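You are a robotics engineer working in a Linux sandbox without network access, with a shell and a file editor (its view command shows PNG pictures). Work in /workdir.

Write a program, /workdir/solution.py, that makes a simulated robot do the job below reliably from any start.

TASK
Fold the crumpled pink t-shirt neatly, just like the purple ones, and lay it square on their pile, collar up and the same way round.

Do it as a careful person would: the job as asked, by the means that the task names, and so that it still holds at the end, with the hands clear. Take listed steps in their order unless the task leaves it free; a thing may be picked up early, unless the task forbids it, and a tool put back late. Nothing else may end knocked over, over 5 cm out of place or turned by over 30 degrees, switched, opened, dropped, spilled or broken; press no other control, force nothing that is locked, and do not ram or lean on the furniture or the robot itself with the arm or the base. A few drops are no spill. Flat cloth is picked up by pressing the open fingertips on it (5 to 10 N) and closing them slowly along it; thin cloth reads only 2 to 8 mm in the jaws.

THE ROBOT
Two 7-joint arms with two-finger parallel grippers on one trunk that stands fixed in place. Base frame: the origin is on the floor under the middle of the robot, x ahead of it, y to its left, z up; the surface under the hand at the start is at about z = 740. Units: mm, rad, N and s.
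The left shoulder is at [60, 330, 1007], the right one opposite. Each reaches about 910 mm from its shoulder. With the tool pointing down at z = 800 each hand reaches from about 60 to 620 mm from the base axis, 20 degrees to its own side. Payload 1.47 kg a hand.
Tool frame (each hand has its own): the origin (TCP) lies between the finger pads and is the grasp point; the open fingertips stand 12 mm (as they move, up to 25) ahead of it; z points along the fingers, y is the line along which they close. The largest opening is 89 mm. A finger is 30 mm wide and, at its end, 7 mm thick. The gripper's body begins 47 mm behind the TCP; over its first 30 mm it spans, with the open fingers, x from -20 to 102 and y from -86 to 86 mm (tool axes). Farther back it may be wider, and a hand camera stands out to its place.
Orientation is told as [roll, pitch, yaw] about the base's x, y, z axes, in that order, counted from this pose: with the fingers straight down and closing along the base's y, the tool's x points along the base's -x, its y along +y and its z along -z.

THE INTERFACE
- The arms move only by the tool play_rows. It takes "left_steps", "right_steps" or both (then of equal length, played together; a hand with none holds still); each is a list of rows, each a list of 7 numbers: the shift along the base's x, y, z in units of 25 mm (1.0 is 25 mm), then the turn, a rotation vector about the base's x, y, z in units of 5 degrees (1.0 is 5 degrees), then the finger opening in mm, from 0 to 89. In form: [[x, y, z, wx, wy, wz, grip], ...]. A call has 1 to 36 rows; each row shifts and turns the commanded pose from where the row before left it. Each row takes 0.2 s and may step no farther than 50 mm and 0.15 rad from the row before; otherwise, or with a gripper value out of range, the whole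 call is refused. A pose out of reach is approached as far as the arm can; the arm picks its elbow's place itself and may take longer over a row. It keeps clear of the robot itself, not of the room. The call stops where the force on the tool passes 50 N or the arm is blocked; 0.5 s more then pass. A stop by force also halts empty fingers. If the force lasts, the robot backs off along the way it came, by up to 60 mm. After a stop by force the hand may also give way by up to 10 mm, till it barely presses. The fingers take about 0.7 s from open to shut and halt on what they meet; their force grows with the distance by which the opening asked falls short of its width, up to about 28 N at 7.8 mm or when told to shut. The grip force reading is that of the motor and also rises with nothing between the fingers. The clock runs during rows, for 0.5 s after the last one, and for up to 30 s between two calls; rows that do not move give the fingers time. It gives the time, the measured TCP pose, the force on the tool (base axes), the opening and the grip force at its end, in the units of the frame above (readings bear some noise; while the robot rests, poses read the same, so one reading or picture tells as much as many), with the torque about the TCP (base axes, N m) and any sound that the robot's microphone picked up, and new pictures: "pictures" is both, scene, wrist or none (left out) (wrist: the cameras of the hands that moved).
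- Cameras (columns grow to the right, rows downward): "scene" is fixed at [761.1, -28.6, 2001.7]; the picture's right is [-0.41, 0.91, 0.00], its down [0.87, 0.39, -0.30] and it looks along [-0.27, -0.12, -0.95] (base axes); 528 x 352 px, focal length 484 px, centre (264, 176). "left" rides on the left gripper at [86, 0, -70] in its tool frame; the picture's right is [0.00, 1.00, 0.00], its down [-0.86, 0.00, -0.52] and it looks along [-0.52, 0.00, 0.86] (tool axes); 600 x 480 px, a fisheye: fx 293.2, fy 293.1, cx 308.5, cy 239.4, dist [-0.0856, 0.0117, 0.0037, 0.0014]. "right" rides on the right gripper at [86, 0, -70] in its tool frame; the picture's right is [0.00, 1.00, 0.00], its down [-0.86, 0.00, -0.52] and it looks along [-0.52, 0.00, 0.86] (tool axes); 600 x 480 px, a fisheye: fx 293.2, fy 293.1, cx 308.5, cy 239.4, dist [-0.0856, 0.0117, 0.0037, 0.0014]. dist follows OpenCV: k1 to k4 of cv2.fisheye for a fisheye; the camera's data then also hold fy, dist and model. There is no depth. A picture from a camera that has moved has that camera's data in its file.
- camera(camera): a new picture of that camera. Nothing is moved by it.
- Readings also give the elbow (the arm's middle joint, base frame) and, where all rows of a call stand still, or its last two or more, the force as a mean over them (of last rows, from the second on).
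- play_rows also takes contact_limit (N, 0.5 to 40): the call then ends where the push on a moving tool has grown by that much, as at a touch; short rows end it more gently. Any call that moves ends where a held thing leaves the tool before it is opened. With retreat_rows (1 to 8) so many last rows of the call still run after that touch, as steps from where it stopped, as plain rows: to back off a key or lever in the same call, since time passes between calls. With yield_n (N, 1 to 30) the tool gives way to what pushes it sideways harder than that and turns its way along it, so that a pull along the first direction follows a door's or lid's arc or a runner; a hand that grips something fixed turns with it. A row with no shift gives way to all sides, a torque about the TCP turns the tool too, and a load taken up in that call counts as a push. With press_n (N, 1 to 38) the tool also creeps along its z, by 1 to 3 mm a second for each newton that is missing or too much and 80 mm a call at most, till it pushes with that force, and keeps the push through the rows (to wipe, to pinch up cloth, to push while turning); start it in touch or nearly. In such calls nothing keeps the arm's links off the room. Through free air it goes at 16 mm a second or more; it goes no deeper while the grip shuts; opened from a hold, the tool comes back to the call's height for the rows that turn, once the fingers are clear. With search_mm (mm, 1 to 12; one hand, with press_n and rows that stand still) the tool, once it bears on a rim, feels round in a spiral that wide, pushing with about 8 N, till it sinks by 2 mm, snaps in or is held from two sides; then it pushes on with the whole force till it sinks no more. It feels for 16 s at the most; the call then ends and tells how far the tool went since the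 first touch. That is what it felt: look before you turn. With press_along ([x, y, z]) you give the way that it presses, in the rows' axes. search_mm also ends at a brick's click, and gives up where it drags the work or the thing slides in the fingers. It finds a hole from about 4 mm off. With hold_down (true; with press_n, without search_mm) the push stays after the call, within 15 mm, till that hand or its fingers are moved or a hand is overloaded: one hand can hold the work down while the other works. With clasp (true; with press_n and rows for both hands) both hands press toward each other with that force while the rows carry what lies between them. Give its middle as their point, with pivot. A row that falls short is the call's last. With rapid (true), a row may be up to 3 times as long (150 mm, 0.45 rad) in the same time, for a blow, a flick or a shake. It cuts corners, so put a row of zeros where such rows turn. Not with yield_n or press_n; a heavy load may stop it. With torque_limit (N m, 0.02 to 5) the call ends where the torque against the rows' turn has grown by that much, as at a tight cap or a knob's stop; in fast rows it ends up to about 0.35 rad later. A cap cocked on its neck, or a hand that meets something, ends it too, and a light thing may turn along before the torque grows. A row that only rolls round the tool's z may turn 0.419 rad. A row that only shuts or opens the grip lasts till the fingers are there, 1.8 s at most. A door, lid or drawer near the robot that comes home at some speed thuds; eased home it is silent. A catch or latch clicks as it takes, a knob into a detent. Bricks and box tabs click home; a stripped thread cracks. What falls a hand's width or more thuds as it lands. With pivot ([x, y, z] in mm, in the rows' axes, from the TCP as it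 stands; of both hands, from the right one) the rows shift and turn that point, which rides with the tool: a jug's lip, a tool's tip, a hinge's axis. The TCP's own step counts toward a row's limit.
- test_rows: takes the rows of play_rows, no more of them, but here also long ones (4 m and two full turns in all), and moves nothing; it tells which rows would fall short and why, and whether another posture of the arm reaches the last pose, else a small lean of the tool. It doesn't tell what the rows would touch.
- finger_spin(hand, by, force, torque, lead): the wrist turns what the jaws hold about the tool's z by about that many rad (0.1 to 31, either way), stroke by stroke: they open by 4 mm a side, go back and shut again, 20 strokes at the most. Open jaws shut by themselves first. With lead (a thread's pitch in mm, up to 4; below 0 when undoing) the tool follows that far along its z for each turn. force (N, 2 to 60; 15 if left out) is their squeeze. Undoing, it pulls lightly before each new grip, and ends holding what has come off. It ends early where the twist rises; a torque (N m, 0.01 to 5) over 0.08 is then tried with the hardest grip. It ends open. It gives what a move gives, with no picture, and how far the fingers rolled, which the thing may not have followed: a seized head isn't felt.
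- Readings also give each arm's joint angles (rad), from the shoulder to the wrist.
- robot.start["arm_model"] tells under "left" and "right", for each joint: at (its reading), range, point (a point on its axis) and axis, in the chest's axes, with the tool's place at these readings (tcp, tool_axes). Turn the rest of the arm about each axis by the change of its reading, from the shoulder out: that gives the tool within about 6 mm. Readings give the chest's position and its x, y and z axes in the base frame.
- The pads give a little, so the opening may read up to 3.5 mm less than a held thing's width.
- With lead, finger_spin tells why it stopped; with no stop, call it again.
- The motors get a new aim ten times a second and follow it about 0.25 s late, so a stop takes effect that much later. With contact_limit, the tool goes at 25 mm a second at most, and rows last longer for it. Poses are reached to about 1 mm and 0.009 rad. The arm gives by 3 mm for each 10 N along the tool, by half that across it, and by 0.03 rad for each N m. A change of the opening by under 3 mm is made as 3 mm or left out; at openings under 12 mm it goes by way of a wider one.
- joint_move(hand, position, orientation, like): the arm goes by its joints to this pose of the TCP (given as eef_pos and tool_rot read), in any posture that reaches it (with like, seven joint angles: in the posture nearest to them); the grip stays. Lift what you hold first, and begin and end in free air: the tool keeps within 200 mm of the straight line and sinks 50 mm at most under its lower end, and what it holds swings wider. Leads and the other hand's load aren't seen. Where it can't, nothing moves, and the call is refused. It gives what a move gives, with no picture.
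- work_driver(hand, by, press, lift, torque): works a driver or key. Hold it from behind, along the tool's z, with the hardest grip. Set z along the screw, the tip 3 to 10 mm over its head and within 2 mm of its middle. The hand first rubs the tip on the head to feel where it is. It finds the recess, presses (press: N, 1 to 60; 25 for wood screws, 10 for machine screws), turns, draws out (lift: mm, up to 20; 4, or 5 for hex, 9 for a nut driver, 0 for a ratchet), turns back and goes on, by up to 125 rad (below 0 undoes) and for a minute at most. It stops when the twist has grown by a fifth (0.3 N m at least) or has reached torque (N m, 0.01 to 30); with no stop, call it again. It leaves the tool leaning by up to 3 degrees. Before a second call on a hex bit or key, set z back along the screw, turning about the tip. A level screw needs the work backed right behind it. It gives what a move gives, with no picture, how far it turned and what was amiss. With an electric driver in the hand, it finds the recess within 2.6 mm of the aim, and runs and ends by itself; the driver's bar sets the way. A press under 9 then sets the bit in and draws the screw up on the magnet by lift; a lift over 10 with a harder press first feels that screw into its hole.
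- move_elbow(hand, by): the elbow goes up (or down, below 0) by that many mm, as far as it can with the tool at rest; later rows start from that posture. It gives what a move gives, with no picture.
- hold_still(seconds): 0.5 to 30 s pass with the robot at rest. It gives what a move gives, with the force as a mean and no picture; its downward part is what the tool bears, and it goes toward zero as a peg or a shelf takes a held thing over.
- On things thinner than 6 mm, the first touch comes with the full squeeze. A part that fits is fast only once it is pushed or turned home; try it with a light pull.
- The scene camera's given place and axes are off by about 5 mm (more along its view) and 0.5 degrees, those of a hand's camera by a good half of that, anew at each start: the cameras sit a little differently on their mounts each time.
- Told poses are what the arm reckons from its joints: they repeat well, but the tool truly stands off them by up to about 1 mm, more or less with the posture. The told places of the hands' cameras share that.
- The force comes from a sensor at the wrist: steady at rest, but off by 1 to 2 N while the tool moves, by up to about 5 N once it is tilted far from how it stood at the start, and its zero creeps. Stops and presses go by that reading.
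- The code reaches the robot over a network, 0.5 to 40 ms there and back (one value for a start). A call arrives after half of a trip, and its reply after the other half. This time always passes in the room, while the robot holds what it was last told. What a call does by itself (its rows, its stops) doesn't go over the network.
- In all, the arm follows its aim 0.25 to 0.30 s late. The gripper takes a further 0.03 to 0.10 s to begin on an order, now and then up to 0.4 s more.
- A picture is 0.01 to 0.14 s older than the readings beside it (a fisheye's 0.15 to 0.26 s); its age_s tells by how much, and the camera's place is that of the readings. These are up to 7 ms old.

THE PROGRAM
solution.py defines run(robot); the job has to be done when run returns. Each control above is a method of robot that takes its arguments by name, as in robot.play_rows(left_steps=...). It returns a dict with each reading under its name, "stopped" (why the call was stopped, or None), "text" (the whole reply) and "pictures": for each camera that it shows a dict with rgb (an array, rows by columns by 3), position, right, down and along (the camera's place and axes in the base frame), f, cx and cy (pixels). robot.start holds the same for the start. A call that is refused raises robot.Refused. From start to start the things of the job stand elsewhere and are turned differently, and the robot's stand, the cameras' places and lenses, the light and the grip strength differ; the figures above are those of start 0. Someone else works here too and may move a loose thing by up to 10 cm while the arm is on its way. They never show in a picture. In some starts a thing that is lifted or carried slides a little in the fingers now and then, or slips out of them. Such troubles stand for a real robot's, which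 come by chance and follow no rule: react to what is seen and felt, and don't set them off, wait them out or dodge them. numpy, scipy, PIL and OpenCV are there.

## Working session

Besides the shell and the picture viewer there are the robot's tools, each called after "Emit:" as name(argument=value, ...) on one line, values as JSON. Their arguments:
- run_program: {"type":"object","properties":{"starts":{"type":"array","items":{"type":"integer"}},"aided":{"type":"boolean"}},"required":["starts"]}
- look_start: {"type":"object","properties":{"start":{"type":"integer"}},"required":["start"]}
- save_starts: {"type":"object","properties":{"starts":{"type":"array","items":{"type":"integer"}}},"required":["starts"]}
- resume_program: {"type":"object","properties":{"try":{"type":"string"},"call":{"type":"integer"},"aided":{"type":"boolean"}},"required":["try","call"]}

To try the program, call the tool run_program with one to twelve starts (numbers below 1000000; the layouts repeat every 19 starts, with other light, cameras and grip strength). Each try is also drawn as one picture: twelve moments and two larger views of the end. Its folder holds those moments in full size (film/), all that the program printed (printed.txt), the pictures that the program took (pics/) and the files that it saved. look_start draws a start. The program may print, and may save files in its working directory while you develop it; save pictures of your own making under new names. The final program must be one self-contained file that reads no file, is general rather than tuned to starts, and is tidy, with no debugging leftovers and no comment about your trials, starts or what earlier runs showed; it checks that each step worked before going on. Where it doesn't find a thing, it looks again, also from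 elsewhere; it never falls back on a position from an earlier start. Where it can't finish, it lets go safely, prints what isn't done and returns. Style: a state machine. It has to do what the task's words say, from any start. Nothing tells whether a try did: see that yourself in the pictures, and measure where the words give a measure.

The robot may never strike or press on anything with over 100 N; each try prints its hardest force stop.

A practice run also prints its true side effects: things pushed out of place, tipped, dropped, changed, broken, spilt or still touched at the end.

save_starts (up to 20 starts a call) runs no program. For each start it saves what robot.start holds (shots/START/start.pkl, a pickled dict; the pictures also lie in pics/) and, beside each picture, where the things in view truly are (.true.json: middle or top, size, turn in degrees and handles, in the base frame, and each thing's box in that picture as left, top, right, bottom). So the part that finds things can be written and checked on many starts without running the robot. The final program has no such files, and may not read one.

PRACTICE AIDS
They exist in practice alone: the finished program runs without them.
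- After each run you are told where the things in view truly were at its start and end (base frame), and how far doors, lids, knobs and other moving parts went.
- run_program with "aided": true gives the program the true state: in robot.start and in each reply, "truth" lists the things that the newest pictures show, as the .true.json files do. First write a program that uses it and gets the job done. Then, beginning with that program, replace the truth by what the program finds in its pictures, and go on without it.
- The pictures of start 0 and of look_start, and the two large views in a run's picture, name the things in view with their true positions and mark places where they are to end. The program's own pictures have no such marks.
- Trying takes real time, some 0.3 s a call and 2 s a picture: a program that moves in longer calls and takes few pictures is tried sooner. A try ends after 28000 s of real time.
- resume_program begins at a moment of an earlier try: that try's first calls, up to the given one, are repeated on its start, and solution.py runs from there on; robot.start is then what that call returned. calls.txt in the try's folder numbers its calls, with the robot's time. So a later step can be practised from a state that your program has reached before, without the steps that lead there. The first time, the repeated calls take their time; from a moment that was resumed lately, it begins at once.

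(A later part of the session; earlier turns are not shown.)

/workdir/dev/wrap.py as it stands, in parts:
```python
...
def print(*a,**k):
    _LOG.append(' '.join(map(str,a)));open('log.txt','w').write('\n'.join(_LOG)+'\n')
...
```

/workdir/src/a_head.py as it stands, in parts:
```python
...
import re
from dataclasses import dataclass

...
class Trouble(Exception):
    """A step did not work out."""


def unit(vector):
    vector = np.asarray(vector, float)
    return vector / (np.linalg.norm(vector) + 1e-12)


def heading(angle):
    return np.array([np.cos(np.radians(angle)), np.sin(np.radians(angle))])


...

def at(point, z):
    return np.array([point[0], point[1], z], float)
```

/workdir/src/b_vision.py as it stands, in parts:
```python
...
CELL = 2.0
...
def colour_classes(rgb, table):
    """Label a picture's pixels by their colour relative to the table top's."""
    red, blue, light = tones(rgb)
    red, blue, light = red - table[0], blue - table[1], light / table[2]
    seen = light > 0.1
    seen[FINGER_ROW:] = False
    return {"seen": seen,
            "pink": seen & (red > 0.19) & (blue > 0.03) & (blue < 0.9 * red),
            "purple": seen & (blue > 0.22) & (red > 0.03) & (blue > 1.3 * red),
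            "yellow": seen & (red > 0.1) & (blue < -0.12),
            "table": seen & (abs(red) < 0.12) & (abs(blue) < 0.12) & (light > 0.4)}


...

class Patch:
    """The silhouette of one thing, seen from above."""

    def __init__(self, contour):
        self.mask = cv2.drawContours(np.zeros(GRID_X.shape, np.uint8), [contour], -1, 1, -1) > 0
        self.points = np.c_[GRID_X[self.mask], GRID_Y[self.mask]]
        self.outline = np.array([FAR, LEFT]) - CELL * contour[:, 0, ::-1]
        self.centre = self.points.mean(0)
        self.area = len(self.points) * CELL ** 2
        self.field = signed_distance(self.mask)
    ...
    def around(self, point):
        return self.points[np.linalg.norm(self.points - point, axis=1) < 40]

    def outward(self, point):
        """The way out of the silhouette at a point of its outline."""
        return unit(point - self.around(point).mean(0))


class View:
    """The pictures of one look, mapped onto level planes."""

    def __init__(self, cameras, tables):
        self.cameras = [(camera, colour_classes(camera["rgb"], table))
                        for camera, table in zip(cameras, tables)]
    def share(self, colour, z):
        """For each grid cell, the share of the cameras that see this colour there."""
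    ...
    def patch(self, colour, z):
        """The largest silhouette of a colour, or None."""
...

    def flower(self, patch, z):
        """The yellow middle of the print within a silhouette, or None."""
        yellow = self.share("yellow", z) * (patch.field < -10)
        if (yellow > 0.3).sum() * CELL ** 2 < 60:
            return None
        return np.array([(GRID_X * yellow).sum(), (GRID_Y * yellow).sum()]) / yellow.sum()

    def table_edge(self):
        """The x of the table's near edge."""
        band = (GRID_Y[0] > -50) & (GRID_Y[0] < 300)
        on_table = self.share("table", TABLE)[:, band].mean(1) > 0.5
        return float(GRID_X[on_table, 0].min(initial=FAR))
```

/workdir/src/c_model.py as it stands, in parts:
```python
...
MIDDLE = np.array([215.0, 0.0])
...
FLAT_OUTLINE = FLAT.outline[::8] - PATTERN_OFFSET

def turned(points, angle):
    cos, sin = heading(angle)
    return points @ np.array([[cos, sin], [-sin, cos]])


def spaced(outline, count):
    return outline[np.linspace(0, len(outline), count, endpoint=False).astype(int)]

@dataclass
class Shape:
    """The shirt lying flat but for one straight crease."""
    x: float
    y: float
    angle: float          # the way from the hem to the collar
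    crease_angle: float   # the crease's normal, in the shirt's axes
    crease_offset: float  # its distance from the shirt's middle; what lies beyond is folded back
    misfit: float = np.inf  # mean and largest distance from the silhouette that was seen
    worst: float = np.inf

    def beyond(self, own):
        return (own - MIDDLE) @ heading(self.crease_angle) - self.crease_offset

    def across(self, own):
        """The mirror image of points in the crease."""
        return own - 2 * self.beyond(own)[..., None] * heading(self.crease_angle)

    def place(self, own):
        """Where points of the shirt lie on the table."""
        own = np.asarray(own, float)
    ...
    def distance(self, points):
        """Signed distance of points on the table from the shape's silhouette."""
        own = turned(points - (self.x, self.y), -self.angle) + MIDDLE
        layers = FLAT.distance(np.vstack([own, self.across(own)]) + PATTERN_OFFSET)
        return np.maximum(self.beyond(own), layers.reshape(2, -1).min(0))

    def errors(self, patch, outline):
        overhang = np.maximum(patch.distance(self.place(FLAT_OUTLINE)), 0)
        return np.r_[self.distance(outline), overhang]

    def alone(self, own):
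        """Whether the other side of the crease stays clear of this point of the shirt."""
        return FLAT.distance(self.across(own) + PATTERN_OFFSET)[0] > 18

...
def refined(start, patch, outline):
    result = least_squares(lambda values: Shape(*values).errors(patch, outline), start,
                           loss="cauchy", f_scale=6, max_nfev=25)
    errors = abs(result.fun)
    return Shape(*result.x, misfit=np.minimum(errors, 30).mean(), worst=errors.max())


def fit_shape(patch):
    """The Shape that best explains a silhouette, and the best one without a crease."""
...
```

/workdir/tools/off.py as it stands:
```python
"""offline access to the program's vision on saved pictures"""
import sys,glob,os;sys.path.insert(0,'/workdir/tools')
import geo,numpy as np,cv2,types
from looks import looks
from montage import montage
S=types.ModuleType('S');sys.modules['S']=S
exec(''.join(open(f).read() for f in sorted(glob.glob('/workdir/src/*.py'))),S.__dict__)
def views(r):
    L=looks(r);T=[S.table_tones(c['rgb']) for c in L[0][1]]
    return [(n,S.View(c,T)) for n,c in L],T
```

View /workdir/view/m.png

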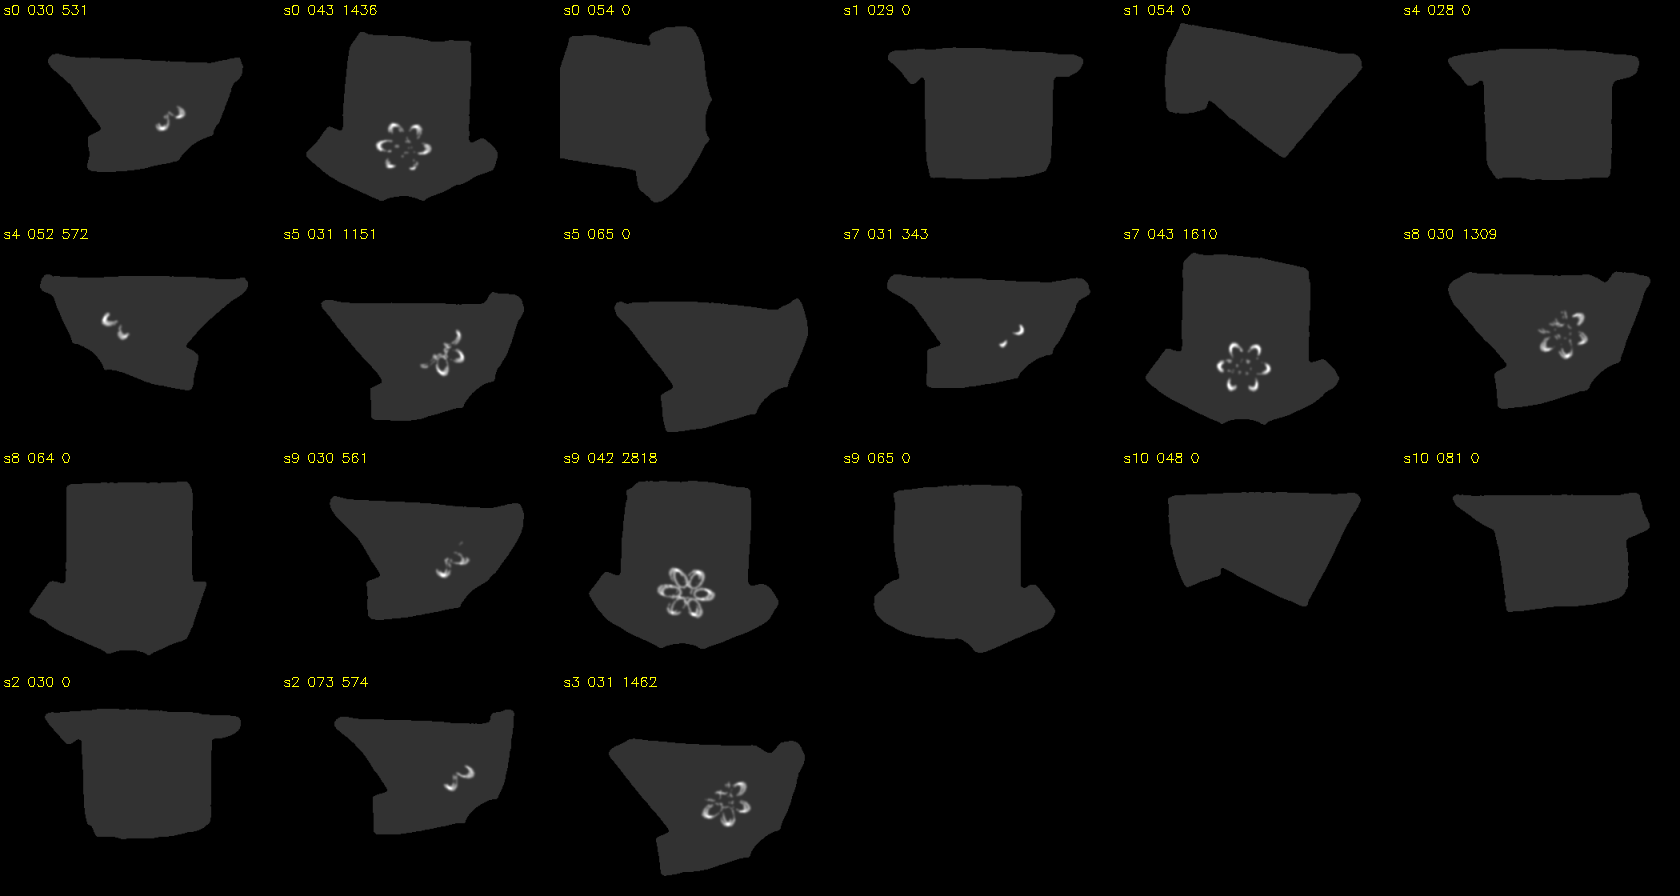

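```bash
cd /workdir; cp -r src /tmp/src_021; python - <<'E'
import re
def sub(path,old,new,cnt=1):
    s=open(path).read();assert s.count(old)>=1,(path,old);open(path,'w').write(s.replace(old,new,cnt))
A,B,C,D='src/a_head.py','src/b_vision.py','src/c_model.py','src/d_arms.py'
sub(A,'from dataclasses import dataclass','from dataclasses import dataclass, replace')
sub(A,'''    """A step did not work out."""
''','''    """A step did not work out."""


class Hopeless(Exception):
    """The job cannot be finished."""
''')
sub(A,'''def at(point, z):''','''def turned(points, angle):
    cos, sin = heading(angle)
    return np.asarray(points, float) @ np.array([[cos, sin], [-sin, cos]])


def at(point, z):''')
sub(C,'''def turned(points, angle):
    cos, sin = heading(angle)
    return points @ np.array([[cos, sin], [-sin, cos]])


''','')
# vision
sub(B,'''    red, blue, light = red - table[0], blue - table[1], light / table[2]
''','''    red, blue, light = red - table[0], blue - table[1], light / table[2]
    red_around, light_around = (cv2.medianBlur(np.clip(150 * tone, 0, 255).astype(np.uint8), 21) / 150
                                for tone in (red, light))
''')
sub(B,'''            "yellow": seen & (red > 0.1) & (blue < -0.12),
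''','''            "pale": seen & (red < 0.7 * red_around) & (light > 1.05 * light_around),
''')
s=open(B).read()
i=s.index('    def flower(');j=s.index('    def table_edge')
s=s[:i]+'''    def shows_print(self, patch, z):
        """Whether some of the flower's pale petals show within a silhouette."""
        return self.share("pale", z)[patch.field < -14].sum() * CELL ** 2 > 120

'''+s[j:]
s=s.replace('''class Patch:
''','''@dataclass
class Box:
    """A rectangle on the table; its length points away from the robot, its width to the left."""
    centre: np.ndarray
    angle: float
    length: float
    width: float

    def place(self, along, across=0):
        return self.centre + turned((along, across), self.angle)

    def own(self, points):
        return turned(points - self.centre, -self.angle)

    def distance(self, points):
        return (abs(self.own(points)) - (self.length / 2, self.width / 2)).max(-1)


class Patch:
''',1)
s=s.replace('''        return unit(point - self.around(point).mean(0))
''','''        return unit(point - self.around(point).mean(0))

    def box(self):
        """The smallest rectangle around the silhouette."""
        angle = min(np.arange(-44, 44.1, 0.5), key=lambda a: np.ptp(turned(self.outline, -a), axis=0).prod())
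        own = turned(self.outline, -angle)
        return Box(turned((own.min(0) + own.max(0)) / 2, angle), angle, *(np.ptp(own, axis=0) + CELL))
''',1)
open(B,'w').write(s)
# model
sub(C,'''    misfit: float = np.inf  # mean and largest distance from the silhouette that was seen
    worst: float = np.inf
''','''    misfit: float = np.inf        # the mean distance from the silhouette that was seen,
    body_misfit: float = np.inf   # the largest one along the body
    sleeve_misfit: float = np.inf  # and the largest one along the sleeves

    def own(self, points):
        return turned(points - (self.x, self.y), -self.angle) + MIDDLE
''')
sub(C,'''        own = turned(points - (self.x, self.y), -self.angle) + MIDDLE
        layers''','''        own = self.own(points)
        layers''')
sub(C,'''    errors = abs(result.fun)
    return Shape(*result.x, misfit=np.minimum(errors, 30).mean(), worst=errors.max())
''','''    shape, errors = Shape(*result.x), abs(result.fun)
    u, v = np.vstack([shape.own(outline), FLAT_OUTLINE]).T
    sleeves = (u > 215) & (abs(v) > 130)
    return replace(shape, misfit=np.minimum(errors, 30).mean(),
                   body_misfit=errors[~sleeves].max(), sleeve_misfit=errors[sleeves].max())
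''')
E
python - <<'E'
import sys;sys.path.insert(0,'/workdir/tools')
from off import *
from multiprocessing import Pool
def f(s):
    V,T=views(f'/workdir/runs/021_start{s}');o=[]
    for n,v in V[2:]:
        p=v.patch('pink',745);b,fl=S.fit_shape(p)
        t=f's{s} {n} print {int(v.shows_print(p,745))} best {b.misfit:.1f} flat {fl.misfit:.1f} body {fl.body_misfit:.0f} sl {fl.sleeve_misfit:.0f} | '
        for h in ((367,165),(394,120),(0,155)):
            for m in (1,-1):
                own=np.array(h)*(1.,m);t+=f'{p.distance(b.place(own))[0]:.0f}{"a" if b.alone(own) else "-"}{"c" if abs(b.beyond(own))<25 else ""} '
            t+='| '
        o.append(t+f'neck {p.distance(b.place(S.NECK))[0]:.0f} {p.distance(b.place(S.NECK*S.MIRROR))[0]:.0f}')
    return '\n'.join(o)
print('\n'.join(Pool(6).map(f,[0,1,2,3,4,5,6,7,8,9,10,16])))
E
```

```text
s0 030 print 1 best 1.8 flat 18.4 body 106 sl 173 | 3a -4a | 2a -2a | -64- 16-c | neck -1 1
s0 043 print 1 best 3.1 flat 5.6 body 20 sl 18 | -22-c -0a | -42- 8a | 6a 18a | neck -52 -7
s0 054 print 0 best 4.1 flat 8.3 body 32 sl 29 | -6a -10a | 5a -5a | -8- 6-c | neck 10 1
s1 029 print 0 best 2.1 flat 10.5 body 108 sl 73 | -34- -12- | -25- -58- | 6a 18a | neck -89 -120
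s1 054 print 0 best 1.3 flat 11.8 body 137 sl 203 | -5a -25- | -6a -37- | 5a 2ac | neck 7 -57
s1 066 print 0 best 4.8 flat 7.0 body 16 sl 66 | -16-c 4a | 9ac 2a | 15-c 0a | neck 12 3
s1 079 print 0 best 4.8 flat 9.5 body 45 sl 36 | -8-c 16ac | -26- 7-c | 14a 6a | neck -71 -51
s1 092 print 0 best 2.8 flat 6.0 body 22 sl 28 | -10a 1a | -1a 2a | 3-c -6-c | neck -3 2
s2 030 print 0 best 2.5 flat 12.0 body 110 sl 74 | -33- -16- | -24- -62- | 19a 20a | neck -86 -126
s2 049 print 0 best 8.0 flat 18.5 body 227 sl 241 | 13- -13- | -7- 2a | 50a 37a | neck 10 19
s2 073 print 1 best 4.8 flat 19.3 body 149 sl 101 | 17- -4a | 7a -0a | -64- 21-c | neck -4 -3
s2 083 print 1 best 4.8 flat 7.4 body 12 sl 76 | -13-c 12a | 9ac 4a | 9a 1a | neck 5 3
s3 031 print 1 best 2.2 flat 16.5 body 112 sl 110 | 3a -8a | 1a -2a | -68- 9a | neck -1 -2
s3 043 print 0 best 3.8 flat 11.6 body 94 sl 54 | -51- -25-c | -64- -55- | 19a 0a | neck -99 -86
s3 069 print 1 best 2.5 flat 17.4 body 102 sl 161 | -8a -15- | -2a -7a | 6-c -73- | neck 5 3
s3 081 print 1 best 5.7 flat 8.7 body 26 sl 62 | -61- 3a | -110- 12a | 14a 14a | neck -71 2
s4 028 print 0 best 2.5 flat 10.8 body 104 sl 67 | -33- -15- | -37- -48- | 18a 5a | neck -99 -115
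s4 052 print 1 best 2.1 flat 18.4 body 165 sl 97 | -4a -9- | 4a -4a | 3ac -42- | neck 1 -1
s4 059 print 1 best 2.4 flat 18.1 body 166 sl 96 | -11- -8a | -2a 5a | -37- -1ac | neck -2 0
s4 066 print 1 best 2.5 flat 18.2 body 168 sl 94 | -4a -13- | 11a -2a | 1ac -35- | neck 1 -1
s4 073 print 1 best 2.7 flat 18.1 body 130 sl 192 | -6a -13- | 10a -1a | 1ac -34- | neck 2 0
s4 080 print 1 best 2.7 flat 18.1 body 165 sl 96 | -5a -15- | 12a -3a | -0ac -36- | neck 2 -2
s5 031 print 1 best 2.0 flat 17.4 body 93 sl 155 | -5a -4a | -4a -1a | -79- 3-c | neck -2 -2
s5 042 print 0 best 3.0 flat 10.0 body 90 sl 49 | -41- -24-c | -67- -51- | 14a 17a | neck -91 -85
s5 065 print 0 best 2.5 flat 16.5 body 86 sl 138 | -3a -9a | -1a -2a | -76- 4ac | neck 1 -1
s5 076 print 0 best 3.5 flat 3.5 body 24 sl 15 | -10a -3a | -4a 3a | 6a 26a | neck 2 4
s5 086 print 0 best 2.2 flat 2.2 body 5 sl 17 | -16a -6a | -7a 1a | 4a -3a | neck -1 1
s6 030 print 1 best 2.5 flat 16.9 body 138 sl 90 | -7a -8a | -4a -3a | -86- 16-c | neck 11 0
s6 042 print 0 best 3.8 flat 11.7 body 113 sl 68 | -21- -45- | -54- -46- | 4a 22a | neck -104 -101
s6 067 print 1 best 2.2 flat 9.7 body 159 sl 34 | 1a -7a | 1a -2a | -82- 5a | neck 1 -2
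s6 073 print 1 best 2.7 flat 15.7 body 104 sl 96 | 11a -3a | 5a -3a | -76- 6a | neck -1 -4
s7 031 print 1 best 2.0 flat 18.7 body 168 sl 92 | -3a -4a | -0a 0a | -49- 9a | neck 1 2
s7 043 print 1 best 2.3 flat 4.0 body 27 sl 19 | -5a -5a | -1a -1a | -10- 12ac | neck 3 2
s7 054 print 0 best 4.6 flat 13.0 body 52 sl 39 | -6a -18a | 2a -8a | -2- -11- | neck 5 -3
s7 065 print 0 best 2.9 flat 2.9 body 7 sl 41 | -8a -13a | -3a -3a | 1a 3a | neck -1 -1
s7 077 print 0 best 3.5 flat 3.5 body 27 sl 11 | -9a -7a | -1a 1a | 2a 29a | neck 1 3
s7 087 print 0 best 2.2 flat 2.2 body 8 sl 12 | -11a -4a | -2a 4a | -1a 6a | neck -1 3
s8 030 print 1 best 1.8 flat 9.2 body 165 sl 14 | -2a -4a | 1a 0a | -88- 14a | neck 0 1
s8 041 print 0 best 3.4 flat 5.5 body 20 sl 28 | -1-c -2a | -22-c 8a | 14a 4a | neck -45 -9
s8 053 print 0 best 4.1 flat 4.1 body 37 sl 44 | 4a -4a | -4a 1a | 37a 5a | neck -0 3
s8 064 print 0 best 1.3 flat 3.3 body 5 sl 65 | -10-c -5a | -3ac 1a | 4a 5a | neck -2 2
s8 076 print 0 best 2.8 flat 4.3 body 17 sl 32 | -4a -8a | -1a -1a | 3-c 1-c | neck 0 -0
s8 086 print 0 best 2.6 flat 2.6 body 9 sl 31 | -3a -7a | 0a -1a | -1a 7a | neck -0 1
s9 030 print 1 best 2.2 flat 17.6 body 153 sl 91 | -12a -5a | -4a -2a | -72- 17-c | neck 10 -1
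s9 042 print 1 best 4.0 flat 4.0 body 20 sl 12 | -2a -2a | 3a 2a | 13a 25a | neck 10 6
s9 053 print 0 best 3.7 flat 10.2 body 80 sl 57 | -23-c -22-c | -48- -53- | 3a 11a | neck -77 -84
s9 065 print 0 best 3.0 flat 6.7 body 46 sl 27 | -2a -27-c | 4a -45- | 2a 7a | neck -21 -45
s9 075 print 0 best 2.8 flat 6.7 body 45 sl 27 | -12a -36- | -2a -53- | 8a -1a | neck -20 -47
s9 086 print 0 best 3.7 flat 3.7 body 9 sl 47 | -6a -10a | -3a -0a | 8a -0a | neck -1 1
s10 023 print 0 best 10.4 flat 19.0 body 243 sl 237 | -21- -30- | -18- -1- | 118a 34a | neck 4 11
s10 048 print 0 best 1.3 flat 11.4 body 135 sl 199 | -1a -28- | -2a -55- | 4a 2-c | neck 3 -49
s10 059 print 0 best 6.6 flat 10.3 body 29 sl 68 | -2a 7a | -4a -10a | 3-c -3- | neck 5 10
s10 081 print 0 best 1.7 flat 18.1 body 103 sl 135 | -1- -25- | -14- -73- | 1a 17a | neck -69 -117
s16 023 print 0 best 10.8 flat 18.5 body 251 sl 223 | -15-c -5- | -13- -5- | 39a 103a | neck 5 6
s16 032 print 0 best 11.5 flat 17.5 body 247 sl 222 | 55- 36- | 30- 13- | 25a 8- | neck 6 8
s16 056 print 0 best 2.3 flat 17.9 body 116 sl 181 | -12- -2a | -9a 3a | -55- 8-c | neck -3 1
```

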